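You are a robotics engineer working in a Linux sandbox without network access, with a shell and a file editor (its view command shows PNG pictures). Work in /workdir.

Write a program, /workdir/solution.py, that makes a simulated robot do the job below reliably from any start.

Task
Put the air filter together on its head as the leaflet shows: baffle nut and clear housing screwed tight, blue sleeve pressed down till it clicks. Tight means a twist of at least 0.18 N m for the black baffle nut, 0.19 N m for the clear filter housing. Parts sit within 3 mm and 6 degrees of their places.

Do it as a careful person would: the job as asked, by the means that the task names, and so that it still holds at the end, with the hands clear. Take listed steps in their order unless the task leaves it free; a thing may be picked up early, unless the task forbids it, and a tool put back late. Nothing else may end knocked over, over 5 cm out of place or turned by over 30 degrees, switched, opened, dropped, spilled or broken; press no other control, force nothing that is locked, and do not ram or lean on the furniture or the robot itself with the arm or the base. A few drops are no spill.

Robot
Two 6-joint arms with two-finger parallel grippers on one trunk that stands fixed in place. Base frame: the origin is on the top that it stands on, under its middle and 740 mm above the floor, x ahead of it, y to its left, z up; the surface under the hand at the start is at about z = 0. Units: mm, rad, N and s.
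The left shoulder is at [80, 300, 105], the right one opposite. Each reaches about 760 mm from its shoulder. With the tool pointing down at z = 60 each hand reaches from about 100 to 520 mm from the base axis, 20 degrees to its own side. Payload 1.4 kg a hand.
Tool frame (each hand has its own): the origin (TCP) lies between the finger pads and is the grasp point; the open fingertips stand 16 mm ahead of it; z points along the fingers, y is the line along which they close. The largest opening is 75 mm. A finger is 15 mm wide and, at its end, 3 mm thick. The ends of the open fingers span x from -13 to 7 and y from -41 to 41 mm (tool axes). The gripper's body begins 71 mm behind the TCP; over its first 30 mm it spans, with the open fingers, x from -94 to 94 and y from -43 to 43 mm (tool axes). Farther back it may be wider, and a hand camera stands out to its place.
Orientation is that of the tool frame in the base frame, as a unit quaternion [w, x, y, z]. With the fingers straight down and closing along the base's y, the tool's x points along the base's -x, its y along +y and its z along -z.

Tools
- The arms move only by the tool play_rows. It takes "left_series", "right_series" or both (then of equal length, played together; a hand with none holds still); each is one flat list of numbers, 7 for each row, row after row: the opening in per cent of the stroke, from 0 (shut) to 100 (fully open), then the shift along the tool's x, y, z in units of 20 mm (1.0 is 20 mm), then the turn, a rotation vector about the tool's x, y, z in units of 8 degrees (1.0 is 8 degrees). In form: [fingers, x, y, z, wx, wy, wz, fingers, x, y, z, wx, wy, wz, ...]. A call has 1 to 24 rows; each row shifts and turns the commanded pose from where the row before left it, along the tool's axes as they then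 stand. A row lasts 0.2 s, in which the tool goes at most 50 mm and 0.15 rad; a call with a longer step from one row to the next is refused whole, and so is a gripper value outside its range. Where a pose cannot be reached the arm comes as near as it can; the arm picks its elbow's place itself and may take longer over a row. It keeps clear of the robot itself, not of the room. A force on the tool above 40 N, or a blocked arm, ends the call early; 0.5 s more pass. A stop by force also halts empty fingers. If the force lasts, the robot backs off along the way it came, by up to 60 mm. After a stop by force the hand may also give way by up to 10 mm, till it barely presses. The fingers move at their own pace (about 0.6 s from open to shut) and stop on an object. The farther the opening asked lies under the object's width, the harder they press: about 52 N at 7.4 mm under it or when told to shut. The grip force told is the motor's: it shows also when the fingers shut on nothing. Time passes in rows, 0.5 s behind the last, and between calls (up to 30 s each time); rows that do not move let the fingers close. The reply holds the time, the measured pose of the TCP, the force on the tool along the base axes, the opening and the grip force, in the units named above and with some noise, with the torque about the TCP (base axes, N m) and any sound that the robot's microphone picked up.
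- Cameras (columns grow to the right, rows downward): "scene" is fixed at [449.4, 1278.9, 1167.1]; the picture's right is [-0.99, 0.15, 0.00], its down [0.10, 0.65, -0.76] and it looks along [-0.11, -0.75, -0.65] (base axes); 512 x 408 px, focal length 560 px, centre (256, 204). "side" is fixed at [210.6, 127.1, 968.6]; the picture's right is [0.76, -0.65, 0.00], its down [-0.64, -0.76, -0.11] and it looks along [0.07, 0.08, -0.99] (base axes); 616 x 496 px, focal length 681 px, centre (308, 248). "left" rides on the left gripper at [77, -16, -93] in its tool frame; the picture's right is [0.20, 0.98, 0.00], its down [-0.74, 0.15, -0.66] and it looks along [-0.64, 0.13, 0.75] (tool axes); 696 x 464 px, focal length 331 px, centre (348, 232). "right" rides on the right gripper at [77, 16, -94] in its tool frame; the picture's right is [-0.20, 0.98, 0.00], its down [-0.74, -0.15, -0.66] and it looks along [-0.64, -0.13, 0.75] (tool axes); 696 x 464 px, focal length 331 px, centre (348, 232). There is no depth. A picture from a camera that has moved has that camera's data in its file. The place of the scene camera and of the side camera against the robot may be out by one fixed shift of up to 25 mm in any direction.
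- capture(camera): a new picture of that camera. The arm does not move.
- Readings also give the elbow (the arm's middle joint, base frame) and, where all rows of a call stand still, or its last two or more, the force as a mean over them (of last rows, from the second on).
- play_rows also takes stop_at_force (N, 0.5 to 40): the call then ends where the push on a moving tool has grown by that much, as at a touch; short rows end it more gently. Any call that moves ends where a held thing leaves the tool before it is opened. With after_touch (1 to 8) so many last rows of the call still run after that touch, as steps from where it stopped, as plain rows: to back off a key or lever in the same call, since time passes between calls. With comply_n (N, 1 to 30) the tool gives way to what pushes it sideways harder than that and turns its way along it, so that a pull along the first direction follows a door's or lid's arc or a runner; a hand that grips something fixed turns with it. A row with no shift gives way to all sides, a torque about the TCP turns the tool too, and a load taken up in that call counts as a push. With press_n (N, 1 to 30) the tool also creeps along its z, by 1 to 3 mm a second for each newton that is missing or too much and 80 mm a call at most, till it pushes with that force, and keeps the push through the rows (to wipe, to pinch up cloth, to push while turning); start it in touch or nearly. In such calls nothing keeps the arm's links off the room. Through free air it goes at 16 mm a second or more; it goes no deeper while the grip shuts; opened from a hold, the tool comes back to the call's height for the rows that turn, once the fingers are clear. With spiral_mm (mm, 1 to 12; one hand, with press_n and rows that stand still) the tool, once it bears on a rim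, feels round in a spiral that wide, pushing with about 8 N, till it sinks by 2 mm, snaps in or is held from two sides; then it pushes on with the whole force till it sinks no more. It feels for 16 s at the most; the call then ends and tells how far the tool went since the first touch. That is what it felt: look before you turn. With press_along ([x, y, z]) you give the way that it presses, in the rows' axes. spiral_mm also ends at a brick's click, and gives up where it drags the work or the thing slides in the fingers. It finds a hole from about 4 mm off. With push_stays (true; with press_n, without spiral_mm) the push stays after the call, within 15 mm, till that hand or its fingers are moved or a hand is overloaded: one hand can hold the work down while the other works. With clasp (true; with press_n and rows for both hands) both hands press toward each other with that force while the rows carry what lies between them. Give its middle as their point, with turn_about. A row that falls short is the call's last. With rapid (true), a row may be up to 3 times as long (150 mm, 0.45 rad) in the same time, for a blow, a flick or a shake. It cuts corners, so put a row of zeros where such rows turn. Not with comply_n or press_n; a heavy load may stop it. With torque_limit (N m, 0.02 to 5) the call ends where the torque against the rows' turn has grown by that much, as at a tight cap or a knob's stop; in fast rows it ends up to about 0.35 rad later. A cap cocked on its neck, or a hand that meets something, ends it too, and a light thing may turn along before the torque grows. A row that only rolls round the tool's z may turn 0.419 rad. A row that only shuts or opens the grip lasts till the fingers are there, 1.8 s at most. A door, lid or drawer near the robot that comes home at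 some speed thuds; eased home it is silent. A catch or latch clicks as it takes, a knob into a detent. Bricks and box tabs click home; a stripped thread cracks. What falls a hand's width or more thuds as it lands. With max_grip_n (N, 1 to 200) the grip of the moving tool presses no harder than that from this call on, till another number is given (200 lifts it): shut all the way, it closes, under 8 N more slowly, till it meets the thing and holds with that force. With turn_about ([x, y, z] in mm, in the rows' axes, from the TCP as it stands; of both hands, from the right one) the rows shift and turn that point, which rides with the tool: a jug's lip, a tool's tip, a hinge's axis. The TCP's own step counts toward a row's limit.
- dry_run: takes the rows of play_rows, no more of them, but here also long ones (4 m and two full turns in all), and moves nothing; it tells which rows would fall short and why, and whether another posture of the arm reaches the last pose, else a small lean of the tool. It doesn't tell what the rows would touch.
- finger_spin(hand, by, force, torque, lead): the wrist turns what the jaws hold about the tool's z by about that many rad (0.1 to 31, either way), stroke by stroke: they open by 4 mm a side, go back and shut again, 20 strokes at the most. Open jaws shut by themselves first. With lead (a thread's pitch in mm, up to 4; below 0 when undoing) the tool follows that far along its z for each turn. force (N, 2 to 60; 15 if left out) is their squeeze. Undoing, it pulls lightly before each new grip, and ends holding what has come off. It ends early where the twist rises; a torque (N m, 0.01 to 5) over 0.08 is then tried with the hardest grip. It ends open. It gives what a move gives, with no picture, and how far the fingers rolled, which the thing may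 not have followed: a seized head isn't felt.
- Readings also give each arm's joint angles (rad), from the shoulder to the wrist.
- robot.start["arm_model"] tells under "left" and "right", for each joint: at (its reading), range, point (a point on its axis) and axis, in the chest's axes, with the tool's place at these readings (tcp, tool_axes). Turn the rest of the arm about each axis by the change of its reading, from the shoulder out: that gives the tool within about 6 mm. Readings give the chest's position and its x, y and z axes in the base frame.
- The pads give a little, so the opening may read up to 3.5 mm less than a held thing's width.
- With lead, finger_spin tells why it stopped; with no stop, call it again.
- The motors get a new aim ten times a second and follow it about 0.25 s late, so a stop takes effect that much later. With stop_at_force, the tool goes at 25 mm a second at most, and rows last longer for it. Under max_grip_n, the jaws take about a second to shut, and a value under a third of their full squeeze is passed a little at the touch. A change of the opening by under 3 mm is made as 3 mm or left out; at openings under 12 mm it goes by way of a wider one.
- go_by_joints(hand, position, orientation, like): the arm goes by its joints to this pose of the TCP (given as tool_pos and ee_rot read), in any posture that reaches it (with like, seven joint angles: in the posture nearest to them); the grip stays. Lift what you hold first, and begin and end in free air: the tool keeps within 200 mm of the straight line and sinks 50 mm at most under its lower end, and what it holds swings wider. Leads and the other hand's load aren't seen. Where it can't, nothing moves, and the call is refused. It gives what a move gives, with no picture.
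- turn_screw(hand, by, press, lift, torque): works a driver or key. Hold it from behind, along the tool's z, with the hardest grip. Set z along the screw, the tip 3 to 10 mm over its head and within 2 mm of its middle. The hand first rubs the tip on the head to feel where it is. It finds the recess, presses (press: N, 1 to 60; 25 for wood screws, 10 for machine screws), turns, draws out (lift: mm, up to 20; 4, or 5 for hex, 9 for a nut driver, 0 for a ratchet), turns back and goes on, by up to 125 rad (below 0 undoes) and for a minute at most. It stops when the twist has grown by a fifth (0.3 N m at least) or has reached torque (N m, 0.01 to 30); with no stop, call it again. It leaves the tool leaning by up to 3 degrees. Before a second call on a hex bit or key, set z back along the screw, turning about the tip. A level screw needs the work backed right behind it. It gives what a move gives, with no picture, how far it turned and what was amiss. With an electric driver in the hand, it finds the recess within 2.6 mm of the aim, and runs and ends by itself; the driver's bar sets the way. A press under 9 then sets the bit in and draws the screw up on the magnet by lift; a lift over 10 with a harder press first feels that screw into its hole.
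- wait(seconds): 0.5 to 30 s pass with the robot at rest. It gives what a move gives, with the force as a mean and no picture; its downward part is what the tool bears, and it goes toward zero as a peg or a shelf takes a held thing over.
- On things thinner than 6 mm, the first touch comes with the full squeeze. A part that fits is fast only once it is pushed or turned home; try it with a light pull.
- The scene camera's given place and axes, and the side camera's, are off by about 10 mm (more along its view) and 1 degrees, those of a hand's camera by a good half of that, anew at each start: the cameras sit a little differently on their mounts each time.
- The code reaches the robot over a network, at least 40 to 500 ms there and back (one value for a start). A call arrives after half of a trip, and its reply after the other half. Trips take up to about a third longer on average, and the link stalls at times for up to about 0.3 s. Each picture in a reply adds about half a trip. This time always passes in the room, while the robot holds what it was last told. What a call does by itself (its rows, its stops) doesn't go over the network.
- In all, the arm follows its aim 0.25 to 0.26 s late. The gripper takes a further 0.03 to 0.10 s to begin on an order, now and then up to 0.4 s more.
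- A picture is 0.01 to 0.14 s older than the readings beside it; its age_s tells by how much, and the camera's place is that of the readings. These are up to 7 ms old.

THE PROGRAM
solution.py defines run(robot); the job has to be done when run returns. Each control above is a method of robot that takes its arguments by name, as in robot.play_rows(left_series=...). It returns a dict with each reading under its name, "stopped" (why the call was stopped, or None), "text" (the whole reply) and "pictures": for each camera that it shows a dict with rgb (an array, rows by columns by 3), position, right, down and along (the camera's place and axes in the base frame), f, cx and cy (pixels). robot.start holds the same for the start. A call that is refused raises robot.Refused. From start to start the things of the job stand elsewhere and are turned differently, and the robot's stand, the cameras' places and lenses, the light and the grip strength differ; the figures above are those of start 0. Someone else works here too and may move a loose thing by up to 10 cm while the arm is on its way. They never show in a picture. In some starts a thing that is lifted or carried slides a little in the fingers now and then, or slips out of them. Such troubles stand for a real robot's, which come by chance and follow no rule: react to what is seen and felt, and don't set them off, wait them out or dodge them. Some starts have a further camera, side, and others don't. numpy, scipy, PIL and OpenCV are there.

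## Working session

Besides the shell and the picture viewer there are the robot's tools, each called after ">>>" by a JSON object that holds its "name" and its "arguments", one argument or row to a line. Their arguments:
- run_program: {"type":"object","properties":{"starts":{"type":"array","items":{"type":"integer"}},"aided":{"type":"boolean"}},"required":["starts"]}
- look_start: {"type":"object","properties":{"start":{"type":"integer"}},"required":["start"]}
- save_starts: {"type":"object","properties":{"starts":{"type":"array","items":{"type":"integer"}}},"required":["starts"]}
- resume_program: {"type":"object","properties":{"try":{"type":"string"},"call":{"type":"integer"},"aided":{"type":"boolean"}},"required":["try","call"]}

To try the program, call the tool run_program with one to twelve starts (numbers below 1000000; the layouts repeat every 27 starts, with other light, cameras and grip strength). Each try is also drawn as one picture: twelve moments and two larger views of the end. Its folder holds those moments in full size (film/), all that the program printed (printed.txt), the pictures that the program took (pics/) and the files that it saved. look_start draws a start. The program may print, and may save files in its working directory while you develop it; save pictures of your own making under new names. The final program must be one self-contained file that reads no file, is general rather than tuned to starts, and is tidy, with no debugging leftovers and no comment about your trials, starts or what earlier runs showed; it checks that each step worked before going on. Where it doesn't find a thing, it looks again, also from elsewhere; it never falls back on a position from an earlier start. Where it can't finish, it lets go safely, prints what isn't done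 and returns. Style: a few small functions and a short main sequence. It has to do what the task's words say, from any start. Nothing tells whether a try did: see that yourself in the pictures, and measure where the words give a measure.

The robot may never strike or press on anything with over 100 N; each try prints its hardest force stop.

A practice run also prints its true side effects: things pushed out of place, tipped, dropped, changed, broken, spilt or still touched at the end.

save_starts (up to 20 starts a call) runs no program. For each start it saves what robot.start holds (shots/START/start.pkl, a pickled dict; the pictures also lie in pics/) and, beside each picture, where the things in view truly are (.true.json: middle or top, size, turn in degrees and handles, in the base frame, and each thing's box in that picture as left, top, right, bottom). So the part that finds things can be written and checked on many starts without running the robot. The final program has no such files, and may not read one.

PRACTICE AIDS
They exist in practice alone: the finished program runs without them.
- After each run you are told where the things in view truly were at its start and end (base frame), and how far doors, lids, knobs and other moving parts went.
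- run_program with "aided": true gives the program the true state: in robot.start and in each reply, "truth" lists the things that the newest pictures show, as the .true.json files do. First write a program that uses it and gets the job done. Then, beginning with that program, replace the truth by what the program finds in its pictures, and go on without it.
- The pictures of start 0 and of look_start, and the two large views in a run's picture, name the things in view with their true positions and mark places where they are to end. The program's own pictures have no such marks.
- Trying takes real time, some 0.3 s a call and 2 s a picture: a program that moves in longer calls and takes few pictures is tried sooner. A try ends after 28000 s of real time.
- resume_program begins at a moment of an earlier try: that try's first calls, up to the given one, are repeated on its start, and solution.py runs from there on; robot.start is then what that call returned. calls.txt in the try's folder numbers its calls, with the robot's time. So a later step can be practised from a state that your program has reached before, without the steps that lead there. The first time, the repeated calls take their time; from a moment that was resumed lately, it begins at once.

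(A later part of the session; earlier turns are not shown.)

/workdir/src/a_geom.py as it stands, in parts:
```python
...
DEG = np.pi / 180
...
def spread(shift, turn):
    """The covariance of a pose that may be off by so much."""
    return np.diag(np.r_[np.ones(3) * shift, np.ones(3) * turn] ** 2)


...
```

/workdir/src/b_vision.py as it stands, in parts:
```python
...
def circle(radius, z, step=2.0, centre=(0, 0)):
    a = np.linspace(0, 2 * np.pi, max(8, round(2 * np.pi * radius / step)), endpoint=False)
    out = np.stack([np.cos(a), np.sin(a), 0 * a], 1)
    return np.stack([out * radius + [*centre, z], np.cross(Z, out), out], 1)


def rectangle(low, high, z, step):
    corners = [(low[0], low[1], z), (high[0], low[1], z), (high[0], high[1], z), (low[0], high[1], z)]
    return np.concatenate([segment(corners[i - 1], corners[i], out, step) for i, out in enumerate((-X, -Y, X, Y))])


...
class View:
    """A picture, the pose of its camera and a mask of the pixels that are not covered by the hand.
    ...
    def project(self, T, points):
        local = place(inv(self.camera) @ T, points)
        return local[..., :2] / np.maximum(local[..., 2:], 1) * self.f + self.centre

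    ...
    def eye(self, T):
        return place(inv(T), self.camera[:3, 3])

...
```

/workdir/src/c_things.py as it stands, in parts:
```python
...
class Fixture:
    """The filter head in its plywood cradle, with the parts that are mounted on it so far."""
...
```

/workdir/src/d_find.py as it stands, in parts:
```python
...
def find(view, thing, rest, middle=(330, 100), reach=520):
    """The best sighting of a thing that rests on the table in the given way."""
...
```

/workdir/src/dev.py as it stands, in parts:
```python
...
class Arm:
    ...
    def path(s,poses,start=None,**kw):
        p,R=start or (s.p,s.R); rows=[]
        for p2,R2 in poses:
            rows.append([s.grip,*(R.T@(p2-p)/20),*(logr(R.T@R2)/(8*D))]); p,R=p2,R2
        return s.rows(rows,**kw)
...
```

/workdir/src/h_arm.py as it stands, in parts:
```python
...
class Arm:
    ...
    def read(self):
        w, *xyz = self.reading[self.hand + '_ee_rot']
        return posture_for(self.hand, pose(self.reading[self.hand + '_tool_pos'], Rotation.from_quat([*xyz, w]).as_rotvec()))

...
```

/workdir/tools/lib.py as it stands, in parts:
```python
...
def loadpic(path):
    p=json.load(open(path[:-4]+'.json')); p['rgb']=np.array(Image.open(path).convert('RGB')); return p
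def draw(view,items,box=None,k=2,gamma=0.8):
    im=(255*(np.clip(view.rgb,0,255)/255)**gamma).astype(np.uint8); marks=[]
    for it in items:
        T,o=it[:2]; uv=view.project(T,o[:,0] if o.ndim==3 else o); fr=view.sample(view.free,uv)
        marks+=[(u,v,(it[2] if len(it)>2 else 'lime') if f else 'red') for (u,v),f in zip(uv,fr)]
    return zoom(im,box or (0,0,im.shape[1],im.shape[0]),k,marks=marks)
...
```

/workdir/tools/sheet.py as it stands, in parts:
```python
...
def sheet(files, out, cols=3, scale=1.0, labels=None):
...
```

```bash
cd /workdir && cat src/i_plan.py src/j_look.py src/k_steps.py; cat /tmp/main.py; cat tools/devhooks.py tools/build.py tools/lib.py
```

```text
# ---------------------------------------------------------------- choosing grasps

HOLD = {RING: 3, ELEMENT: 20, NUT: 2.5, HOUSING: 55, SLEEVE: 50}      # height on the part's axis where it is gripped
ENTRY = {RING: 116, ELEMENT: 116, NUT: 116, HOUSING: 128, SLEEVE: 160}  # height of its lower face over the stack
TILTS = np.array([0, 7, 15, 22, 30, 37, 45, 55, 65, 77, 90]) * DEG
SPINS = pose(turn=np.arange(0, 360, 12)[:, None] * DEG * Z)
HOVER = 85
Transfer = namedtuple('Transfer', 'merit arm grasp spin goal')


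def grasp_of(part, tilt):
    """The tool's pose in the part's frame, with the fingers closing across the axis and leaning by tilt against it."""
    pad = (1 + 5 * np.sin(tilt), 0, 16) if part.height < 20 else (-1, 0, 8)
    return pose(HOLD[part] * Z, -tilt * Y) @ DOWN @ pose(np.negative(pad))


def gape(part):
    return min(2 * part.radius + 18, 75)


def merits(arm, part, ways):
    """How good each of these ways (stacks of tool poses) is for the open hand; -inf where it cannot be gone."""
    q = posture_for(arm.hand, ways)
    ease = slack(q).min(-1)
    merit, fit = np.full(ease.shape, -np.inf), ease > 0.05
    if fit.any():
        own = tool_balls(arm.hand, gape(part))
        room = clearance(arm.hand, q[fit], own, arm.bodies(part)).min(-1)
        heights = place(ways[fit], own[:, :3])[..., 2] - own[:, 3]
        room = np.minimum(room, (heights + np.where(own[:, 2] > -20, 20, 0)).min((1, 2)))
        good = (room > 3) & (heights.min((1, 2)) > 0.3)
        merit[fit] = np.where(good, -12 / np.clip(room, 1, 20) - 0.1 / np.minimum(ease[fit], 0.25) - 0.1 * np.abs(q[fit][:, 0, 5]), -np.inf)
    return merit


def table_merits(arm, part, T, grasp):
    """For each spin about the axis of a part that rests at T: how good it is to reach it there with this grasp."""
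    tools = T @ SPINS @ grasp
    return merits(arm, part, tools[:, None] @ pose(-np.array([0, 30, HOVER])[:, None] * Z))


def head_merits(arm, part, T, grasp):
    """For each spin about the stud: how good it is to lower the part with this grasp."""
    return merits(arm, part, pose(np.array([part.seat, ENTRY[part] + 6])[:, None] * Z) @ (T @ SPINS @ grasp)[:, None])


def transfer(arm, part, start, goal, goal_merits, tilts):
    """The best grasp with which to take the part from start to goal; both are poses of the part."""
    best = Transfer(-np.inf, arm, None, None, None)
    for tilt in tilts:
        grasp = grasp_of(part, tilt)
        take = table_merits(arm, part, start, grasp)
        if take.max() > best.merit:
            put = goal_merits(arm, part, goal, grasp)
            merit = take.max() + put.max() - 0.6 * abs(tilt)
            if merit > best.merit:
                best = Transfer(merit, arm, grasp, SPINS[take.argmax()], goal @ SPINS[put.argmax()])
    return best


def tilts_for(part):
    tilts = TILTS[TILTS <= (45 * DEG if part.height < 20 else np.pi)]
    return np.r_[tilts, -tilts[1:]]


# ---------------------------------------------------------------- looking round

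HEAD_BODY = Fixture()
SURVEY = [np.array([swing * DEG, -0.05, 1.29, 1.48, 0.93, 2.0]) for swing in (-55, -35, -15, 5, 30)]
SURE = 0.4


def find_mount(arm):
    """Calibrate the hand camera against the fingers, at three openings."""
    fits = []
    for aperture in (75, 52, 28):
        arm.grip(aperture)
        fits.append(fit_mount(arm.picture(), arm.opening, arm.mirror))
    arm.belief.mount = max(fits, key=lambda fit: fit[1])[0]
    note('mount', [round(f[1], 2) for f in fits])  #DEV


def cover_fixed(arm, view):
    """Mask what could pass for a part."""
    view.cover(arm.places[LEAFLET], LEAFLET_EDGES[:, 0], 0)
    view.cover(np.eye(4), np.concatenate([circle(48, z, 20)[:, 0] for z in (0, 90)]), 0)
    view.cover(arm.places[HEAD_BODY], HEAD_BODY.hull, 0)
    view.cover(arm.places[HEAD_BODY], HEAD_BODY.stack(), 0)


def learn_place(arm, view, q, part, sighting):
    """Make a sighted part the arm's target."""
    belief, spot = arm.belief, sighting.pose @ inv(sighting.rest)
    belief.rest = sighting.rest
    belief.put(TARGET, spot)
    if sighting.rest[2, 2]:
        belief.reset(TARGET, [*spot[:2, 3], 0], np.diag([40, 40, 1e-3]) ** 2)
    guess = sighting.pose if not sighting.rest[2, 2] else frame(sighting.pose[:3, 3], sighting.pose[:3, 2], sighting.rest[:3, 0])
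    belief.measure(view, q, part, TARGET, guess, 0.3)
    arm.places[part] = arm.where(TARGET)


def viewpoints(arm, point, distance):
    """Free postures from which the hand camera looks down on the point, clear of the fingers."""
    turns = pose(turn=RANDOM.normal(0, 0.35, (1500, 3)) * [1, 1, 0]) @ pose(turn=RANDOM.uniform(0, 2 * np.pi, (1500, 1)) * Z)
    q = posture_for(arm.hand, pose(point) @ turns @ DOWN @ pose(-distance * Z, -0.3 * X) @ inv(arm.belief.mount))
    q = q[(slack(q) > 0.08) & (turns[:, 2, 2] > 0.8)]
    return q[clearance(arm.hand, q, arm.carried(), arm.bodies() + [ABOVE_PARTS]) > 40] if len(q) else q


def see_head(arm, view):
    found = arm.belief.measure(view, arm.read, HEAD_BODY, HEAD, least=0.55)
    arm.places[HEAD_BODY] = arm.where(HEAD)
    return found


def calibrate(arm):
    """Look at the fixture from three sides, to learn the errors of the joints."""
    postures = viewpoints(arm, arm.places[HEAD_BODY][:3, 3] + 30 * Z, 270)
    for roll in (1.6, 0, -1.6):
        arm.travel(postures[np.argmin(np.abs(postures[:, 5] - roll * arm.mirror) + np.abs(postures[:, 4] - np.pi / 2))])
        view = arm.look()
        sighting = find(view, HEAD_BODY, np.eye(4), arm.places[HEAD_BODY][:3, 3], 90)
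        if sighting.score > SURE:
            learn_head(arm, view, arm.read, sighting)


def learn_head(arm, view, q, sighting):
    if not arm.belief.P[HEAD, HEAD].any():
        arm.belief.put(HEAD, sighting.pose)
    same_way = sighting.pose[:3, 0] @ arm.where(HEAD)[:3, 0] > 0
    arm.belief.measure(view, q, HEAD_BODY, HEAD, sighting.pose @ pose(turn=(not same_way) * np.pi * Z))
    arm.places[HEAD_BODY] = arm.where(HEAD)


def survey(arm):
    """Sweep the hand camera over the table from high up, and place the leaflet, the fixture and the parts."""
    arm.follow(HIGH[None])
    find_mount(arm)
    arm.grip(0, 5)
    shots = []
    for posture in SURVEY:
        arm.follow(posture[None])
        shots.append((arm.look(), arm.read))
    fixed = [View(picture) for name, picture in arm.robot.start['pictures'].items() if name not in BASES]
    sightings = [(find(view, HEAD_BODY, np.eye(4)), view, q) for view, q in shots]
    for sighting, view, q in sorted(sightings, key=lambda s: -s[0].score):
        if sighting.score > SURE:
            arm.belief.moved(1.0)
            learn_head(arm, view, q, sighting)
    for view, q in shots:
        view.camera = arm.belief.camera(arm.belief.x, q)
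    arm.places[LEAFLET] = find_leaflet([view for view, _ in shots] + fixed)[0] @ LEAFLET_FACE
    calibrate(arm)
    for view, q in shots:
        view.camera = arm.belief.camera(arm.belief.x, q)
        cover_fixed(arm, view)
    for part in PARTS:
        sighting, view, q = max(((find(view, part, part.lying if part is HOUSING else part.upright), view, q) for view, q in shots), key=lambda s: s[0].score)
        note('survey', part.name, '%.2f' % sighting.score)  #DEV
        if sighting.score > SURE:
            arm.belief.moved(1.0)
            learn_place(arm, view, q, part, sighting)
            note('   at', place(arm.places[part], part.height / 2 * Z))  #DEV
    note('leaflet', (arm.places[LEAFLET] @ inv(LEAFLET_FACE))[:3, 3], 'head', arm.belief.x[HEAD] / [1, 1, DEG], 'offsets', arm.belief.x[OFFSET] / DEG)  #DEV


# ---------------------------------------------------------------- the steps

def backed(T, distance):
    return T @ pose(-distance * Z)


def see_load(arm, view):
    """Measure how the part sits in the fingers, and mask it."""
    found = arm.belief.measure(view, arm.read, arm.load, HELD, least=0.4)
    view.cover(arm.where(HELD), arm.load.hull)
    return found


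def pick(arm, part, plan):
    """Take the part off the table. Returns False, with its place updated, if it has been moved."""
    expected = arm.places[part]
    arm.grip(gape(part))
    arm.travel(posture_for(arm.hand, backed(expected @ plan.spin @ plan.grasp, HOVER)))
    view = arm.look()
    cover_fixed(arm, view)
    sighting = find(view, part, part.lying if abs(expected[2, 2]) < 0.5 else part.upright, expected[:3, 3], 180)
    note('hover', part.name, '%.2f' % sighting.score)  #DEV
    if sighting.score < SURE:
        raise Trouble('not there')
    learn_place(arm, view, arm.read, part, sighting)
    note('   off by', (arm.places[part] - expected)[:3, 3])  #DEV
    for distance in (28, 8):
        arm.settle(backed(arm.where(TARGET) @ plan.spin @ plan.grasp, distance), 1.5)
        arm.belief.measure(arm.look(), arm.read, part, TARGET, least=0.4)
    note('   at', place(arm.where(TARGET), part.height / 2 * Z))  #DEV
    arm.settle(arm.where(TARGET) @ plan.spin @ plan.grasp)
    arm.grip(0, 40)
    held = inv(arm.tool) @ arm.where(TARGET) @ plan.spin
    arm.belief.grasp = frame(held[:3, 3] * [1, 0, 1], held[:3, 2] * [1, 0, 1], held[:3, 0] * [1, 0, 1])
    arm.belief.reset(HELD, 0, spread((1.2, 0.6, 1.2), np.array([0.7, 1.5, 0.01]) * DEG))
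    arm.load = part
    del arm.places[part]
    lifted = backed(arm.tool, HOVER)
    arm.slide(raised(arm.tool, 10))
    arm.slide(lifted, 25)
    see_load(arm, arm.look())


def holding_at(arm, T):
    """The tool pose that brings the load to T."""
    return T @ inv(arm.where(HELD)) @ arm.tool


def align(arm, spin, height):
    """Bring the load over the stud, checked by sight."""
    for _ in range(3):
        view = arm.look()
        see_load(arm, view)
        see_head(arm, view)
        goal = raised(arm.where(HEAD) @ spin, height)
        miss = twist(inv(goal) @ arm.where(HELD))
        note('align miss', miss / [1, 1, 1, DEG, DEG, DEG])  #DEV
        if np.linalg.norm(miss * [1, 1, 0.3, 30, 30, 0]) < 0.7:
            return
        arm.settle(holding_at(arm, goal), 0.5)

def setup(robot):
    places = {}
    left, right = Arm(robot, 'left', places), Arm(robot, 'right', places)
    left.other, right.other = right, left
    return left, right
def run(robot):
    arm, right = setup(robot)
    survey(arm)
    for part in (RING, ELEMENT):
        plan = transfer(arm, part, arm.places[part], arm.places[HEAD_BODY], head_merits, tilts_for(part))
        spin = inv(arm.places[HEAD_BODY]) @ plan.goal
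        pick(arm, part, plan)
        arm.travel(posture_for(arm.hand, holding_at(arm, raised(plan.goal, ENTRY[part] + 6))))
        align(arm, spin, 112)
        arm.settle(holding_at(arm, raised(arm.where(HEAD) @ spin, 103)))
        align(arm, spin, 103)
        arm.play(np.zeros((2, 6)), press_n=10, spiral_mm=4, press_along=(-arm.tool[2, :3]).tolist())
        note('held at', (inv(arm.where(HEAD)) @ arm.where(HELD))[:3, 3])
        view = arm.look(); see_load(arm, view); see_head(arm, view)
        note('held at', (inv(arm.where(HEAD)) @ arm.where(HELD))[:3, 3])
        arm.grip(gape(part)); arm.load = None
        arm.slide(raised(arm.tool, 55))
        HEAD_BODY.mounted.append(part)
        see_head(arm, arm.look())

import pickle as _pk, os as _os, time as _time
np.set_printoptions(precision=2, suppress=True, linewidth=200)
_LOG = [None]; _N = [0]
def note(*a):
    if _LOG[0] is None: _LOG[0] = open('log.txt', 'w')
    print(*a, file=_LOG[0], flush=True)
def trace(arm, control, arguments):
    r, h = arm.reading, arm.hand; T = arm.tool
    opts = {k: (np.round(v, 2).tolist() if k in ('press_along', 'turn_about') else v) for k, v in arguments.items() if 'series' not in k and k != 'hand'}
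    n = sum(len(v) // 7 for k, v in arguments.items() if 'series' in k)
    note(f't={r["t"]:.1f} {h[0]} {control[:6]}{n} {opts or ""}', T[:3, 3].round(1), 'z', T[:3, 2], 'F', r[h + '_force'], 'M', r[h + '_moment'], 'op', r[h + '_opening'], r[h + '_finger_force'], r['stopped'] or '',
         {k: v for k, v in r.items() if k not in ('t', 'text', 'stopped', 'pictures', 'truth') and not k.startswith(('left_', 'right_', 'chest'))} or '')
    if control != 'play_rows' or 'press_n' in arguments or r['stopped']:
        note('   TEXT', ' | '.join(l for l in r['text'].split('\n') if not l.startswith(('left_', 'right_', 'chest', 't:'))))
def sketch(view, thing, prior, fit):
    _os.makedirs('fits', exist_ok=True)
    im = cv2.resize(view.rgb.astype(np.uint8), None, fx=2, fy=2, interpolation=cv2.INTER_CUBIC)
    for T, c in ((prior, (255, 0, 255)), (fit.pose, (0, 255, 0))):
        uv = view.project(T, thing.outline(view.eye(T))[:, 0])
        for u, f in zip(uv, view.sample(view.free, uv)):
            if np.abs(u).max() < 3000: cv2.circle(im, tuple(int(round(2 * k + .5)) for k in u), 1, c if f else (255, 0, 0), -1 if c[1] else 1) if c[1] else cv2.circle(im, tuple(int(round(2 * k + .5)) for k in u), 0, c, -1)
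    cv2.imwrite(f'fits/{_N[0]:03d}_{thing.name.split()[-1]}.jpg', im[..., ::-1], [1, 90]); note('   fit#', _N[0]); _N[0] += 1
import sys,glob
dev='final' not in sys.argv
parts=[open(f).read() for f in sorted(glob.glob('/workdir/src/[a-y]_*.py'))]
extra=[a for a in sys.argv[1:] if a.endswith('.py')]
s=''.join(parts)+(open('/workdir/tools/devhooks.py').read() if dev else '')+''.join(open(f).read() for f in (extra or ['/workdir/src/z_main.py']))
if not dev: s=''.join(l for l in s.splitlines(True) if '#DEV' not in l)
open('/workdir/solution.py','w').write(s); compile(s,'solution.py','exec'); print(len(s.splitlines()),'lines')
import glob,sys,pickle,json
sys.path[:0]=['/workdir/tools']
for _f in sorted(glob.glob('/workdir/src/[a-y]_*.py')): exec(compile(open(_f).read(),_f,'exec'))
from common import start, truth
from zoom import zoom
from sheet import sheet
from PIL import Image
np.set_printoptions(precision=2,suppress=True,linewidth=170)
def loadpic(path):
    p=json.load(open(path[:-4]+'.json')); p['rgb']=np.array(Image.open(path).convert('RGB')); return p
def draw(view,items,box=None,k=2,gamma=0.8):
    im=(255*(np.clip(view.rgb,0,255)/255)**gamma).astype(np.uint8); marks=[]
    for it in items:
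        T,o=it[:2]; uv=view.project(T,o[:,0] if o.ndim==3 else o); fr=view.sample(view.free,uv)
        marks+=[(u,v,(it[2] if len(it)>2 else 'lime') if f else 'red') for (u,v),f in zip(uv,fr)]
    return zoom(im,box or (0,0,im.shape[1],im.shape[0]),k,marks=marks)
def toolpose(r,h):
    q=r[h+'_ee_rot']; return pose(r[h+'_tool_pos'],Rotation.from_quat([q[1],q[2],q[3],q[0]]).as_rotvec())
NAMES={'white swirl ring':RING,'bronze filter element':ELEMENT,'black baffle nut':NUT,'clear filter housing':HOUSING,'blue guard sleeve':SLEEVE}
def snaps(d,h='left'): return [pickle.load(open(f,'rb')) for f in sorted(glob.glob(f'{d}/snap_{h}_*.pkl'))]
def survey_views(d):
    S=snaps(d); ms=[fit_mount(s['pic'],s['r']['left_opening'],1) for s in S[:3]]; m=max(ms,key=lambda m:m[1])[0]
    return [hand_view(s['pic'],toolpose(s['r'],'left'),m,s['r']['left_opening'],1) if s['cam']=='left' else View(s['pic']) for s in S[3:]],ms
def true_pose(t):
    p=NAMES[t['name']]
    if t['tilt']<45: return pose(np.array(t['centre'])-p.height/2*Z)
    a=np.array([np.cos(t['yaw']*DEG),np.sin(t['yaw']*DEG),0]); return frame(np.array(t['centre'])-50*a,a,Z)

def true_pose(t):
    p=NAMES[t['name']]
    if t['tilt']<45: return pose(np.array(t['centre'])-p.height/2*Z)
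    y=(t['yaw']+SIGN*90)*DEG; a=np.array([np.cos(y),np.sin(y),0]); return frame(np.array(t['centre'])-50*a,a,Z)
SIGN=-1
def note(*a): pass
def trace(*a): pass
def sketch(*a): pass
FIX={0:(262,118,46),1:(286,127,90),2:(325,128,45),3:(359,155,45),4:(362,164,45),5:(262,72,45),6:(362,155,45),7:(350,162,45),8:(297,95,45),9:(345,140,45),10:(335,170,45),11:(362,165,45),12:(360,157,45),13:(297,90,45),14:(322,115,45),15:(345,205,45),16:(360,130,45),17:(330,180,45),18:(345,150,45),19:(363,161,45),20:(365,155,45),21:(250,95,90),22:(292,89,45),23:(350,205,45),24:(378,178,45),25:(369,173,45),26:(400,10,0)}
class FakeRobot:
    def __init__(s,n): s.start=start(n)
def fake(n):
    tr=truth(n); L=tr['filter leaflet']; F=Fixture(); x,y,a=FIX[n%27]
    places={LEAFLET:on_table([*L['centre'][:2],L['yaw']*DEG])@LEAFLET_FACE,F:on_table([x,y,a*DEG])}
    for k,p in NAMES.items():
        T=true_pose(tr[k]); places[p]=T if p is not HOUSING else on_table([*tr[k]['centre'][:2],(tr[k]['yaw']-90)*DEG])@p.lying
    r=FakeRobot(n); a,b=Arm(r,'left',places),Arm(r,'right',places); a.other,b.other=b,a
    return a,b,F
def teleport(arm,q):
    T=tool_at(arm.hand,np.array(q)); x,y,z,w=Rotation.from_matrix(T[:3,:3]).as_quat()
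    arm.reading=dict(arm.reading); arm.reading[arm.hand+'_tool_pos']=T[:3,3]; arm.reading[arm.hand+'_ee_rot']=[w,x,y,z]
```

```bash
cd /workdir && ls runs runs/011_start9 runs/011_start9/fits && cat runs/011_start9/printed.txt | head -50; cut -c1-260 runs/011_start9/log.txt | sed -n 1,140p
```

```text
runs:
003_start4
004_start4
005_start4
006_start28
007_start100
007_start101
007_start102
007_start103
007_start104
007_start105
007_start106
007_start107
007_start108
007_start109
007_start110
007_start111
008_start112
008_start113
008_start114
008_start115
008_start116
008_start117
008_start118
008_start119
008_start120
008_start121
008_start122
008_start123
009_start19
009_start30
009_start34
009_start4
010_start19
010_start30
010_start34
010_start4
011_start9

runs/011_start9:
calls.txt
film
film.png
fits
log.txt
pics
printed.txt
solution.py

runs/011_start9/fits:
000_head.jpg
001_head.jpg
002_head.jpg
003_head.jpg
004_head.jpg
005_head.jpg
006_ring.jpg
007_element.jpg
008_nut.jpg
009_housing.jpg
010_sleeve.jpg
011_ring.jpg
012_ring.jpg
013_ring.jpg
014_ring.jpg
015_ring.jpg
016_head.jpg
017_ring.jpg
018_head.jpg
019_ring.jpg
020_head.jpg
021_ring.jpg
022_head.jpg
023_ring.jpg
024_head.jpg
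025_ring.jpg
026_head.jpg
027_ring.jpg
028_head.jpg
029_head.jpg
030_element.jpg
031_element.jpg
032_element.jpg
033_element.jpg
034_element.jpg
035_head.jpg
036_element.jpg
037_head.jpg
038_element.jpg
039_head.jpg
040_element.jpg
041_head.jpg
042_element.jpg
043_head.jpg
044_head.jpg
t=1.8 l play_r5  [336.8 299.5 266.6] z [ 0.41  0.   -0.91] F [-2.2, 1.3, -4.9] M [0.0, -0.05, -0.03] op 75.0 0.0  {"left joints allow a turn about the tool's z of": [2.094, -2.094]}
t=2.6 l play_r1 {'max_grip_n': 200} [336.5 299.4 266.7] z [ 0.41  0.   -0.91] F [-1.3, -0.7, -3.5] M [-0.01, -0.04, -0.01] op 75.0 0.1  {"left joints allow a turn about the tool's z of": [2.094, -2.094]}
t=4.0 l play_r1 {'max_grip_n': 200} [336.1 299.3 266.7] z [ 0.41  0.   -0.91] F [1.3, 0.0, 3.2] M [-0.01, -0.03, -0.01] op 52.0 0.1  {"left joints allow a turn about the tool's z of": [2.094, -2.094]}
t=5.2 l play_r1 {'max_grip_n': 200} [336.3 299.3 266.9] z [ 0.41  0.   -0.91] F [2.8, -0.3, 3.1] M [-0.01, 0.02, 0.02] op 27.9 0.1  {"left joints allow a turn about the tool's z of": [2.094, -2.094]}
mount [np.float64(0.94), np.float64(0.93), np.float64(0.91)]
t=7.7 l play_r1 {'max_grip_n': 5} [336.1 299.5 266.9] z [ 0.41  0.   -0.91] F [-0.3, 0.5, -0.3] M [0.0, 0.01, -0.02] op 0.0 33.6  {"left joints allow a turn about the tool's z of": [2.094, -2.094]}
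t=13.1 l play_r24  [350.7 468.9 341.4] z [ 0.66 -0.08 -0.75] F [-0.7, -1.7, -3.4] M [0.05, -0.01, -0.02] op 0.0 33.2  {"left joints allow a turn about the tool's z of": [0.524, 0.0]}
t=13.9 l play_r1  [347.3 479.6 346.1] z [ 0.68 -0.07 -0.73] F [-0.4, -3.3, -4.1] M [0.09, 0.04, -0.01] op 0.0 33.4  {"left joints allow a turn about the tool's z of": [0.698, 0.0]}
t=15.5 l play_r4  [389.7 370.1 346.5] z [ 0.61 -0.31 -0.73] F [1.9, 2.8, 5.0] M [-0.02, 0.01, -0.09] op 0.0 33.3  {"left joints allow a turn about the tool's z of": [0.698, 0.0]}
t=17.1 l play_r4  [393.3 253.8 344.8] z [ 0.47 -0.5  -0.73] F [-0.1, 0.5, -0.5] M [0.04, -0.01, -0.01] op 0.0 33.4  {"left joints allow a turn about the tool's z of": [0.698, 0.0]}
t=18.7 l play_r4  [357.6 143.4 343.3] z [ 0.27 -0.62 -0.73] F [2.4, 0.6, 3.8] M [0.05, 0.02, -0.02] op 0.0 33.5  {"left joints allow a turn about the tool's z of": [0.698, 0.0]}
t=20.5 l play_r5  [265.2  30.  348.6] z [-0.02 -0.68 -0.73] F [1.9, 0.5, 2.1] M [0.03, 0.02, -0.06] op 0.0 33.8  {"left joints allow a turn about the tool's z of": [0.524, 0.0]}
  measure filter head share 0.86 [ 0.09  0.08  5.04  0.37  4.57 -0.01] chi 3
   fit# 0
  measure filter head share 0.85 [ 4.72 -0.41  0.62  0.24 -0.13  0.21] chi 2
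   fit# 1
  measure filter head share 0.75 [-5.24 -0.52  0.54 -0.11  0.17 -0.11] chi 2
   fit# 2
travel left [0.28 0.04 1.61 1.32 1.48 1.57] 2 short 0
t=26.5 l play_r7  [348.6 154.7 178.2] z [ 0.14 -0.14 -0.98] F [2.4, -0.7, 1.6] M [-0.05, 0.1, 0.03] op 0.0 32.7  {"left joints allow a turn about the tool's z of": [3.84, -0.349]}
  measure filter head share 0.79 [-0.86  3.47 -1.91  0.65  1.01 -0.17] chi 3
   fit# 3
travel left [0.35 0.15 1.45 1.37 1.48 0.17] 2 short 0
t=30.2 l play_r13  [340.  176.6 173.3] z [ 0.12 -0.14 -0.98] F [-3.2, 1.4, -2.7] M [0.04, -0.02, 0.04] op 0.0 33.1  {"left joints allow a turn about the tool's z of": [2.269, -1.92]}
  measure filter head share 0.84 [-3.35 -0.21 -0.    0.06  0.4  -0.43] chi 2
   fit# 4
travel left [ 0.62 -0.14  1.83  1.18  1.7  -1.56] 2 short 0
t=34.8 l play_r18  [337.1 178.1 172.6] z [ 0.28 -0.06 -0.96] F [3.0, -1.8, 2.9] M [0.01, 0.09, 0.02] op 0.0 33.1  {"left joints allow a turn about the tool's z of": [0.349, -3.84]}
  measure filter head share 0.78 [-0.27  0.35 -1.39  0.14  0.05 -0.36] chi 2
   fit# 5
survey swirl ring 0.85
  measure swirl ring share 0.83 [-1.09 -1.46  0.08 -0.02 -0.   -0.  ] chi 0
   fit# 6
   at [319.07 253.29   5.  ]
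survey filter element 0.81
  measure filter element share 0.79 [ 1.1   7.87  0.74 -0.11 -0.03 -0.02] chi 0
   fit# 7
   at [316.74  37.67  16.  ]
survey baffle nut 0.76
  measure baffle nut share 0.80 [-1.76  0.64 -0.31  0.04  0.03  0.01] chi 0
   fit# 8
   at [462.22  99.13   6.  ]
survey filter housing 0.68
  measure filter housing share 0.70 [ 0.22  1.76  2.24 -0.53  0.02  0.03] chi 0
   fit# 9
   at [218.06 145.15  23.  ]
survey guard sleeve 0.48
  measure guard sleeve share 0.89 [-0.32 -0.44  1.73 -0.04 -0.3  -0.1 ] chi 1
   fit# 10
   at [410.31 311.43  31.  ]
leaflet [563. -42.  -0.] head [380.16 157.59  44.96] offsets [ 0.   -0.77  0.9  -5.45  1.18  1.66]
t=40.4 l play_r1 {'max_grip_n': 200} [337.8 179.4 172.7] z [ 0.29 -0.06 -0.96] F [1.3, -0.8, 1.1] M [0.0, 0.04, 0.0] op 50.3 0.1  {"left joints allow a turn about the tool's z of": [0.349, -3.84]}
travel left [ 0.19 -0.02  1.91  1.13  1.54 -0.23] 2 short 0
t=44.2 l play_r16  [310.6 258.3 105.7] z [ 0.12 -0.05 -0.99] F [1.2, -1.9, 1.9] M [0.04, 0.03, -0.06] op 50.3 0.1  {"left joints allow a turn about the tool's z of": [1.92, -2.443]}
hover swirl ring 0.42
  measure swirl ring share 0.63 [ 3.7  -1.02  0.11 -0.01 -0.03  0.  ] chi 0
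   fit# 11
   off by [-6.4   1.54  0.  ]
t=45.9 l play_r4  [309.  256.2  48.2] z [ 0.12 -0.05 -0.99] F [0.7, 0.1, 2.5] M [0.07, 0.03, -0.04] op 50.3 0.1  {"left joints allow a turn about the tool's z of": [1.92, -2.443]}
  measure swirl ring share 0.65 [-2.67 -0.47 -0.17 -0.04  0.14  0.  ] chi 1
   fit# 12
t=47.1 l play_r2  [309.7 255.3  26. ] z [ 0.11 -0.05 -0.99] F [0.6, 0.2, 1.9] M [0.01, -0.01, -0.08] op 50.3 0.0  {"left joints allow a turn about the tool's z of": [1.92, -2.443]}
  measure swirl ring share 0.62 [-0.9  -0.16 -0.42  0.03  0.14  0.  ] chi 0
   fit# 13
   at [310.62 254.31   5.  ]
t=48.1 l play_r1  [310.9 254.4  18.3] z [ 0.11 -0.05 -0.99] F [0.4, 1.9, 2.0] M [0.0, 0.02, -0.05] op 50.3 0.0  {"left joints allow a turn about the tool's z of": [1.92, -2.443]}
t=48.9 l play_r1  [310.8 254.   18.4] z [ 0.11 -0.05 -0.99] F [-0.3, 0.9, 0.9] M [0.02, -0.01, -0.06] op 50.3 0.0  {"left joints allow a turn about the tool's z of": [1.92, -2.443]}
t=49.8 l play_r1  [310.7 254.1  18.7] z [ 0.11 -0.05 -0.99] F [-1.3, 0.3, -0.9] M [-0.02, -0.06, -0.01] op 50.3 0.1  {"left joints allow a turn about the tool's z of": [1.92, -2.443]}
t=51.2 l play_r1 {'max_grip_n': 40} [310.7 253.7  19. ] z [ 0.11 -0.05 -0.99] F [-0.1, -0.4, 0.3] M [0.01, -0.03, 0.0] op 31.5 38.2  {"left joints allow a turn about the tool's z of": [1.92, -2.443]}
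t=52.0 l play_r1  [311.5 254.   27.8] z [ 0.11 -0.05 -0.99] F [-0.7, -0.2, -1.9] M [-0.01, -0.09, 0.02] op 31.5 38.6  {"left joints allow a turn about the tool's z of": [1.92, -2.443]}
t=53.4 l play_r4  [299.6 257.  102.2] z [ 0.12 -0.05 -0.99] F [-0.7, -0.6, -2.0] M [-0.02, 0.0, 0.03] op 31.5 38.3  {"left joints allow a turn about the tool's z of": [1.92, -2.443]}
  measure swirl ring share 0.69 [ 0.25 -0.35 -0.43  0.03  0.54 -0.01] chi 0
   fit# 14
travel left [ 0.42  0.35  1.33  1.32  1.56 -0.05] 4 short 0
t=55.5 l play_r6  [380.  157.2 144.1] z [ 0.12 -0.06 -0.99] F [-4.7, 2.6, -2.8] M [0.01, -0.01, -0.07] op 31.5 38.3  {"left joints allow a turn about the tool's z of": [2.094, -2.269]}
  measure swirl ring share 0.75 [ 0.14 -0.08 -0.15 -0.02  0.03 -0.  ] chi 0
   fit# 15
  measure filter head share 0.73 [ 0.23 -0.21 -0.18 -0.07  0.14 -0.08] chi 1
   fit# 16
align miss [ 0.05 -0.88 12.87  0.13 -0.11 -0.44]
t=56.7 l play_r1  [380.6 158.  132.4] z [ 0.13 -0.06 -0.99] F [5.6, -1.1, 5.9] M [0.02, 0.02, -0.07] op 31.5 38.5  {"left joints allow a turn about the tool's z of": [2.094, -2.269]}
t=57.5 l play_r1  [380.9 158.1 131.8] z [ 0.12 -0.06 -0.99] F [-3.5, 1.7, 4.2] M [0.0, -0.1, -0.08] op 31.5 37.9  {"left joints allow a turn about the tool's z of": [2.094, -2.269]}
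t=58.3 l play_r1  [380.8 158.4 132. ] z [ 0.12 -0.06 -0.99] F [4.1, -1.5, 6.9] M [0.05, -0.04, -0.06] op 31.5 38.4  {"left joints allow a turn about the tool's z of": [2.094, -2.269]}
  measure swirl ring share 0.69 [ 0.16  0.05 -0.19 -0.03  0.03 -0.  ] chi 0
   fit# 17
  measure filter head share 0.75 [ 1.24  1.2  -0.35  0.06  0.1   0.14] chi 4
   fit# 18
align miss [ 0.99 -0.74  0.86 -0.01 -0.22 -0.08]
t=59.4 l play_r1  [380.9 157.8 131.9] z [ 0.13 -0.07 -0.99] F [3.7, -2.1, 8.9] M [0.03, -0.07, -0.01] op 31.5 37.9  {"left joints allow a turn about the tool's z of": [2.094, -2.269]}
t=60.2 l play_r1  [381.  157.8 131.8] z [ 0.13 -0.07 -0.99] F [0.4, -0.4, 7.8] M [-0.07, -0.08, 0.03] op 31.5 38.3  {"left joints allow a turn about the tool's z of": [1.92, -2.269]}
t=61.0 l play_r1  [381.  157.8 131.8] z [ 0.13 -0.07 -0.99] F [-0.3, -0.2, 8.1] M [-0.04, -0.11, 0.0] op 31.5 38.5  {"left joints allow a turn about the tool's z of": [1.92, -2.269]}
  measure swirl ring share 0.74 [ 0.13  0.07 -0.16 -0.02  0.    0.  ] chi 0
   fit# 19
  measure filter head share 0.78 [ 0.54  0.11 -0.41 -0.02  0.01  0.02] chi 1
   fit# 20
align miss [ 1.11 -0.88  0.58 -0.14 -0.35  0.02]
t=62.2 l play_r1  [381.3 158.1 131.9] z [ 0.12 -0.07 -0.99] F [-2.4, 0.0, 6.9] M [0.01, -0.16, 0.03] op 31.5 38.9  {"left joints allow a turn about the tool's z of": [1.92, -2.269]}
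t=63.0 l play_r1  [380.8 158.  131.8] z [ 0.13 -0.07 -0.99] F [3.6, -1.5, 11.6] M [-0.1, -0.04, 0.01] op 31.5 38.2  {"left joints allow a turn about the tool's z of": [1.92, -2.269]}
t=63.8 l play_r1  [380.9 158.7 131.7] z [ 0.13 -0.07 -0.99] F [3.0, -1.1, 12.6] M [-0.07, -0.06, 0.07] op 31.5 37.9  {"left joints allow a turn about the tool's z of": [1.92, -2.269]}
t=64.6 l play_r1  [382.4 157.2 126.9] z [ 0.14 -0.07 -0.99] F [-0.7, 0.2, 17.4] M [-0.15, -0.19, -0.07] op 31.5 38.9  {"left joints allow a turn about the tool's z of": [1.92, -2.269]}
t=65.5 l play_r1  [382.9 157.9 123.6] z [ 0.13 -0.06 -0.99] F [3.3, -2.1, 22.0] M [-0.15, -0.17, 0.03] op 31.5 37.8  {"left joints allow a turn about the tool's z of": [1.92, -2.269]}
t=66.3 l play_r1  [380.1 159.4 119.8] z [ 0.12 -0.06 -0.99] F [1.1, -2.2, 12.4] M [-0.06, -0.3, -0.03] op 31.5 38.1  {"left joints allow a turn about the tool's z of": [1.92, -2.269]}
  measure swirl ring share 0.30 [-0.09 -0.2  -0.07  0.   -0.02 -0.  ] chi 1
   fit# 21
  measure filter head share 0.78 [ 0.76  1.93 -0.72  0.25 -0.06  0.12] chi 2
   fit# 22
align miss [ 0.58 -0.5  -1.98 -0.22 -0.09 -0.  ]
t=67.4 l play_r1  [380.4 157.7 120.3] z [ 0.12 -0.06 -0.99] F [-1.2, 0.2, 10.0] M [-0.19, -0.3, 0.0] op 31.5 37.9  {"left joints allow a turn about the tool's z of": [1.92, -2.269]}
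t=68.2 l play_r1  [380.8 158.7 120.7] z [ 0.12 -0.06 -0.99] F [-2.1, -0.2, 6.7] M [-0.12, -0.29, -0.01] op 31.5 38.2  {"left joints allow a turn about the tool's z of": [1.92, -2.269]}
t=69.1 l play_r1  [380.6 158.5 121. ] z [ 0.11 -0.06 -0.99] F [-3.2, 0.5, 2.2] M [-0.14, -0.2, -0.02] op 31.5 38.0  {"left joints allow a turn about the tool's z of": [1.92, -2.269]}
  measure swirl ring share 0.30 [-0.04 -0.09 -0.05  0.   -0.02 -0.  ] chi 0
   fit# 23
  measure filter head share 0.76 [ 0.44  0.58  0.18  0.04 -0.07 -0.01] chi 1
   fit# 24
align miss [ 0.7  -0.66 -1.66 -0.18  0.51  0.02]
t=70.2 l play_r1  [380.7 158.6 121.2] z [ 0.13 -0.07 -0.99] F [5.7, -2.8, 4.2] M [-0.07, -0.06, -0.03] op 31.5 38.2  {"left joints allow a turn about the tool's z of": [1.92, -2.269]}
t=71.0 l play_r1  [380.7 158.7 122.3] z [ 0.12 -0.06 -0.99] F [-2.5, 0.2, -2.4] M [-0.07, -0.03, 0.0] op 31.5 37.7  {"left joints allow a turn about the tool's z of": [1.92, -2.269]}
t=71.8 l play_r1  [380.7 159.1 122.2] z [ 0.12 -0.06 -0.99] F [3.7, -2.1, 1.9] M [-0.04, -0.01, 0.04] op 31.5 37.8  {"left joints allow a turn about the tool's z of": [1.92, -2.269]}
  measure swirl ring share 0.31 [-0.03 -0.16 -0.07  0.   -0.02 -0.  ] chi 0
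   fit# 25
  measure filter head share 0.77 [ 0.52  0.81  0.36  0.04 -0.09 -0.02] chi 1
   fit# 26
align miss [ 0.82 -0.16 -0.64  0.04 -0.11 -0.06]
t=73.0 l play_r1  [381.2 159.  122.5] z [ 0.12 -0.07 -0.99] F [4.1, -4.0, 0.8] M [-0.01, 0.01, -0.02] op 31.5 37.6  {"left joints allow a turn about the tool's z of": [1.92, -2.269]}
t=73.8 l play_r1  [381.3 159.5 122.8] z [ 0.12 -0.06 -0.99] F [-1.4, -0.7, -1.3] M [-0.1, -0.03, 0.04] op 31.5 37.7  {"left joints allow a turn about the tool's z of": [1.92, -2.269]}
t=74.6 l play_r1  [381.  158.8 122.7] z [ 0.12 -0.06 -0.99] F [4.4, -1.7, 0.9] M [-0.04, 0.01, -0.01] op 31.5 37.0  {"left joints allow a turn about the tool's z of": [1.92, -2.269]}
t=91.8 l play_r2 {'press_n': 10, 'spiral_mm': 4, 'press_along': [0.14, -0.0, 0.99]} [381.1 159.5 118.3] z [ 0.12 -0.09 -0.99] F [-2.5, -1.1, 11.8] M [-0.3, -0.36, 0.0] op 31.5 37.7  {"left joints allow a turn about the tool's z of": [1.92, -2.269], 'the left t
   TEXT left joints allow a turn about the tool's z of: [1.92, -2.269] | the left tool went since the first touch: [-1.1, -0.3, -2.7]
held at [ 0.41 -0.55 98.88]
  measure swirl ring share 0.30 [ 0.02  0.01 -0.06  0.   -0.03 -0.  ] chi 0
   fit# 27
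  measure filter head share 0.77 [ 1.45 -0.25 -0.95 -0.   -0.15 -0.01] chi 3
   fit# 28
held at [-0.63 -0.27 99.72]
t=93.1 l play_r1 {'max_grip_n': 200} [381.9 167.2 115. ] z [ 0.12 -0.05 -0.99] F [-1.0, -0.2, 1.3] M [-0.09, 0.02, 0.04] op 50.4 0.1  {"left joints allow a turn about the tool's z of": [1.92, -2.269]}
t=94.5 l play_r4  [382.8 167.9 164. ] z [ 0.12 -0.04 -0.99] F [-6.2, 2.1, -3.5] M [-0.04, 0.0, 0.02] op 50.4 0.0  {'left hand out of reach, approached as far as the arm can': 'row 4 (row 4: joint 4 at its end (1 is at the shoulder); short by 4.0 mm and 0.0 rad
  measure filter head share 0.79 [ 0.83 -0.8   0.1  -0.14 -0.06  0.04] chi 0
   fit# 29
t=95.8 l play_r1 {'max_grip_n': 200} [382.2 168.1 164.1] z [ 0.12 -0.04 -0.99] F [-3.2, 1.0, -2.4] M [-0.03, -0.01, -0.01] op 43.4 0.1  {"left joints allow a turn about the tool's z of": [1.92, -2.269]}
travel left [ 0.79  0.19  1.66  1.02  1.56 -0.04] 4 short 0
```

View /workdir/start0/pics/000_scene.png

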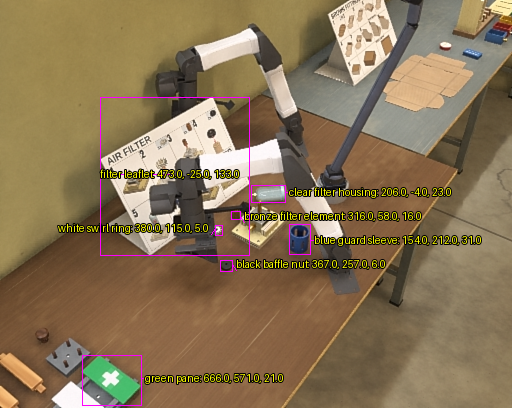

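View /workdir/runs/011_start9/fits/016_head.jpg

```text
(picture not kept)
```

View /workdir/runs/011_start9/fits/028_head.jpg

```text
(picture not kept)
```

View /workdir/runs/011_start9/fits/029_head.jpg

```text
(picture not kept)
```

```bash
cd /workdir && cat runs/011_start9/printed.txt | cut -c1-400 | head -30; ls runs/011_start9/pics | head -50; python3 -c "
import json;d=json.load(open('shots/9/pics/000_side.true.json')) if __import__('os').path.exists('shots/9/pics/000_side.true.json') else json.load(open('shots/9/pics/000_scene.true.json'))
print(json.dumps(d)[:2500])"
```

```text
000_left.json
000_left.png
000_right.json
000_right.png
000_scene.json
000_scene.png
000_side.json
000_side.png
003_left.json
003_left.png
005_left.json
005_left.png
008_left.json
008_left.png
013_left.json
013_left.png
015_left.json
015_left.png
017_left.json
017_left.png
020_left.json
020_left.png
022_left.json
022_left.png
025_left.json
025_left.png
027_left.json
027_left.png
030_left.json
030_left.png
034_left.json
034_left.png
037_left.json
037_left.png
039_left.json
039_left.png
047_left.json
047_left.png
049_left.json
049_left.png
054_left.json
054_left.png
058_left.json
058_left.png
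066_left.json
066_left.png
071_left.json
071_left.png
075_left.json
075_left.png
{"time_s": 0.0, "things": [{"name": "white swirl ring", "centre": [297.0, 253.0, 5.0], "size": [34.0, 32.0, 10.0], "yaw": -27.0, "tilt": 0, "foot_top_z": [0.0, 10.0], "box": [205, 261, 226, 282]}, {"name": "bronze filter element", "centre": [293.0, 33.0, 16.0], "size": [26.0, 25.0, 32.0], "yaw": -116.0, "tilt": 0, "foot_top_z": [0.0, 32.0], "box": [336, 244, 353, 263]}, {"name": "black baffle nut", "centre": [439.0, 99.0, 6.0], "size": [32.0, 30.0, 12.0], "yaw": -151.0, "tilt": 0, "foot_top_z": [0.0, 12.0], "box": [285, 173, 303, 192]}, {"name": "clear filter housing", "centre": [194.0, 147.0, 23.0], "size": [47.0, 46.0, 100.0], "yaw": 22.0, "tilt": 90, "foot_top_z": [0.0, 46.0], "box": [251, 300, 312, 348]}, {"name": "blue guard sleeve", "centre": [391.0, 308.0, 31.0], "size": [55.0, 54.0, 62.0], "yaw": 138.0, "tilt": 0, "foot_top_z": [0.0, 62.0], "box": [155, 197, 195, 240]}, {"name": "filter leaflet", "centre": [547.0, -36.0, 133.0], "size": [420.0, 193.0, 265.0], "yaw": -130.0, "tilt": 0, "foot_top_z": [0.0, 265.0], "box": [235, 0, 522, 218]}]}
```

```bash
cd /workdir && cat tools/zoom.py tools/sheet.py tools/common.py; ls runs/011_start9/pics | grep png | tr '\n' ' '; ls runs/010_start4 | tr '\n' ' '; cat runs/011_start9/pics/075_left.json
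```

```text
import sys, numpy as np
from PIL import Image, ImageDraw
def zoom(f,box,k,grid=True,marks=()):
    im=(Image.open(f) if isinstance(f,str) else Image.fromarray(f)).convert('RGB').crop(box); im=im.resize((im.width*k,im.height*k),Image.BICUBIC)
    d=ImageDraw.Draw(im)
    if grid:
        for x in range((box[0]//10+1)*10,box[2],10):
            X=(x-box[0]+.5)*k; d.line([X,0,X,5],fill='yellow')
            if x%20==0: d.text((X-8,7),str(x),fill='yellow')
        for y in range((box[1]//10+1)*10,box[3],10):
            Y=(y-box[1]+.5)*k; d.line([0,Y,5,Y],fill='yellow')
            if y%20==0: d.text((7,Y-5),str(y),fill='yellow')
    for m in marks:
        X,Y=(m[0]-box[0]+.5)*k,(m[1]-box[1]+.5)*k; d.ellipse([X-1,Y-1,X+1,Y+1],fill=m[2] if len(m)>2 else 'red')
    return np.array(im)
import sys, numpy as np
from PIL import Image, ImageDraw
def sheet(files, out, cols=3, scale=1.0, labels=None):
    ims=[Image.open(f).convert('RGB') if isinstance(f,str) else Image.fromarray(f) for f in files]
    ims=[i.resize((int(i.width*scale),int(i.height*scale)),Image.LANCZOS) for i in ims]
    w=max(i.width for i in ims); h=max(i.height for i in ims)
    rows=(len(ims)+cols-1)//cols
    S=Image.new('RGB',(w*cols,h*rows))
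    for k,i in enumerate(ims):
        S.paste(i,((k%cols)*w,(k//cols)*h))
        l=labels[k] if labels else (files[k] if isinstance(files[k],str) else str(k))
        ImageDraw.Draw(S).text(((k%cols)*w+3,(k//cols)*h+3),l[-40:],fill=(255,255,0))
    S.save(out)
if __name__=='__main__':
    sheet(sys.argv[4:],sys.argv[1],int(sys.argv[2]),float(sys.argv[3]))
import pickle, json, glob, numpy as np
from scipy.spatial.transform import Rotation as Rot
def start(i): return pickle.load(open(f'/workdir/shots/{i}/start.pkl','rb'))
def truth(i):
    th={}
    for f in glob.glob(f'/workdir/shots/{i}/pics/*.true.json'):
        for t in json.load(open(f))['things']: th[t['name']]=t
    return th
def back(p,u,v,z):
    d=np.array(p['along'])+np.array(p['right'])*(u-p['cx'])/p['f']+np.array(p['down'])*(v-p['cy'])/p['f']
    o=np.array(p['position']); return o+d*(z-o[2])/d[2]
def proj(p,X):
    d=np.array(X,float)-np.array(p['position'])
    return np.stack([p['cx']+p['f']*(d@np.array(p['right']))/(d@np.array(p['along'])),p['cy']+p['f']*(d@np.array(p['down']))/(d@np.array(p['along']))],-1)
def qmat(q): return Rot.from_quat([q[1],q[2],q[3],q[0]]).as_matrix()
000_left.png 000_right.png 000_scene.png 000_side.png 003_left.png 005_left.png 008_left.png 013_left.png 015_left.png 017_left.png 020_left.png 022_left.png 025_left.png 027_left.png 030_left.png 034_left.png 037_left.png 039_left.png 047_left.png 049_left.png 054_left.png 058_left.png 066_left.png 071_left.png 075_left.png 082_left.png 085_left.png 089_left.png 093_left.png 098_left.png 106_left.png 108_left.png 112_left.png 116_left.png 120_left.png 123_left.png 126_left.png calls.txt film film.png pics printed.txt snap_left_000.pkl snap_left_001.pkl snap_left_002.pkl snap_left_003.pkl snap_left_004.pkl snap_left_005.pkl snap_left_006.pkl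 snap_left_007.pkl snap_left_008.pkl snap_left_009.pkl snap_left_010.pkl snap_left_011.pkl snap_left_012.pkl snap_left_013.pkl snap_left_014.pkl snap_left_015.pkl snap_left_016.pkl snap_left_017.pkl snap_left_018.pkl snap_left_019.pkl snap_left_020.pkl snap_left_021.pkl snap_left_022.pkl snap_left_023.pkl snap_left_024.pkl snap_left_025.pkl snap_left_026.pkl snap_left_027.pkl snap_left_028.pkl snap_left_029.pkl snap_left_030.pkl snap_left_031.pkl snap_left_032.pkl snap_left_033.pkl snap_left_034.pkl snap_left_035.pkl snap_left_036.pkl snap_left_037.pkl snap_left_038.pkl snap_left_039.pkl snap_left_040.pkl snap_left_041.pkl snap_left_042.pkl snap_left_043.pkl solution.py {"position": [282.6, 193.3, 215.2], "right": [0.2932, 0.9556, -0.0295], "down": [0.6997, -0.1934, 0.6878], "along": [0.6515, -0.2223, -0.7253], "f": 331.3, "cx": 348.0, "cy": 232.0, "age_s": 0.122}
```

```bash
cd /workdir && cat > /tmp/m1.py <<'E'
exec(open('tools/lib.py').read())
F=Fixture()
ims=[]
def locate(f):
    p=loadpic(f); v=View(p)
    s=find(v,F,np.eye(4),(359,157),90)
    fit=v.fit(s.pose,F.outline,s.pose,spread(30,10*DEG),(4,3,2,2,2))
    return v,fit
for n in ('015','017','020','025','027','030','047','075'):
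    v,fit=locate(f'runs/011_start9/pics/{n}_left.png'); T=fit.pose
    print(n,fit.share,T[:3,3],v.eye(T))
    c=v.project(T,np.array([[0,0,40.]]))[0]; r=int(95*v.f/np.linalg.norm(v.eye(T)-[0,0,30]))
    box=(int(c[0]-r),int(c[1]-r),int(c[0]+r),int(c[1]+r)); k=max(2,round(340/r))
    items=[(T,rectangle((-70,-50),(70,50),0,8),'cyan'),(T,rectangle((-70,-50),(70,50),-6,8),'magenta'),(T,circle(5.7,100,2),'cyan'),(T,circle(2.8,108,2),'cyan'),(T,circle(5.7,60,2),'lime')]
    ims.append(draw(v,items,box,k))
sheet(ims[:4],'view/a.png',2); sheet(ims[4:],'view/b.png',2)
E
python3 /tmp/m1.py
```

```text
015 0.8658033162794986 [342.21 135.55  -1.66] [159.74 145.35 488.46]
017 0.8472873930297146 [340.43 147.44  -7.39] [ 80.78  62.89 485.04]
020 0.4039092849899124 [313.96 156.07 -28.99] [-47.51 -32.98 499.42]
025 0.7835811988536258 [344.94 170.42  -8.19] [-88.96 -22.49 286.65]
027 0.8385883976862981 [354.46 161.72  -4.1 ] [-77.86 120.72 258.43]
030 0.574282710163738 [346.48 167.03  -2.31] [ 54.99 107.79 256.85]
047 0.42711833879059435 [352.22 156.9   -4.27] [-47.19 193.69 197.53]
075 0.4050720370545679 [358.91 168.34  -4.02] [-39.89  77.08 216.73]
```

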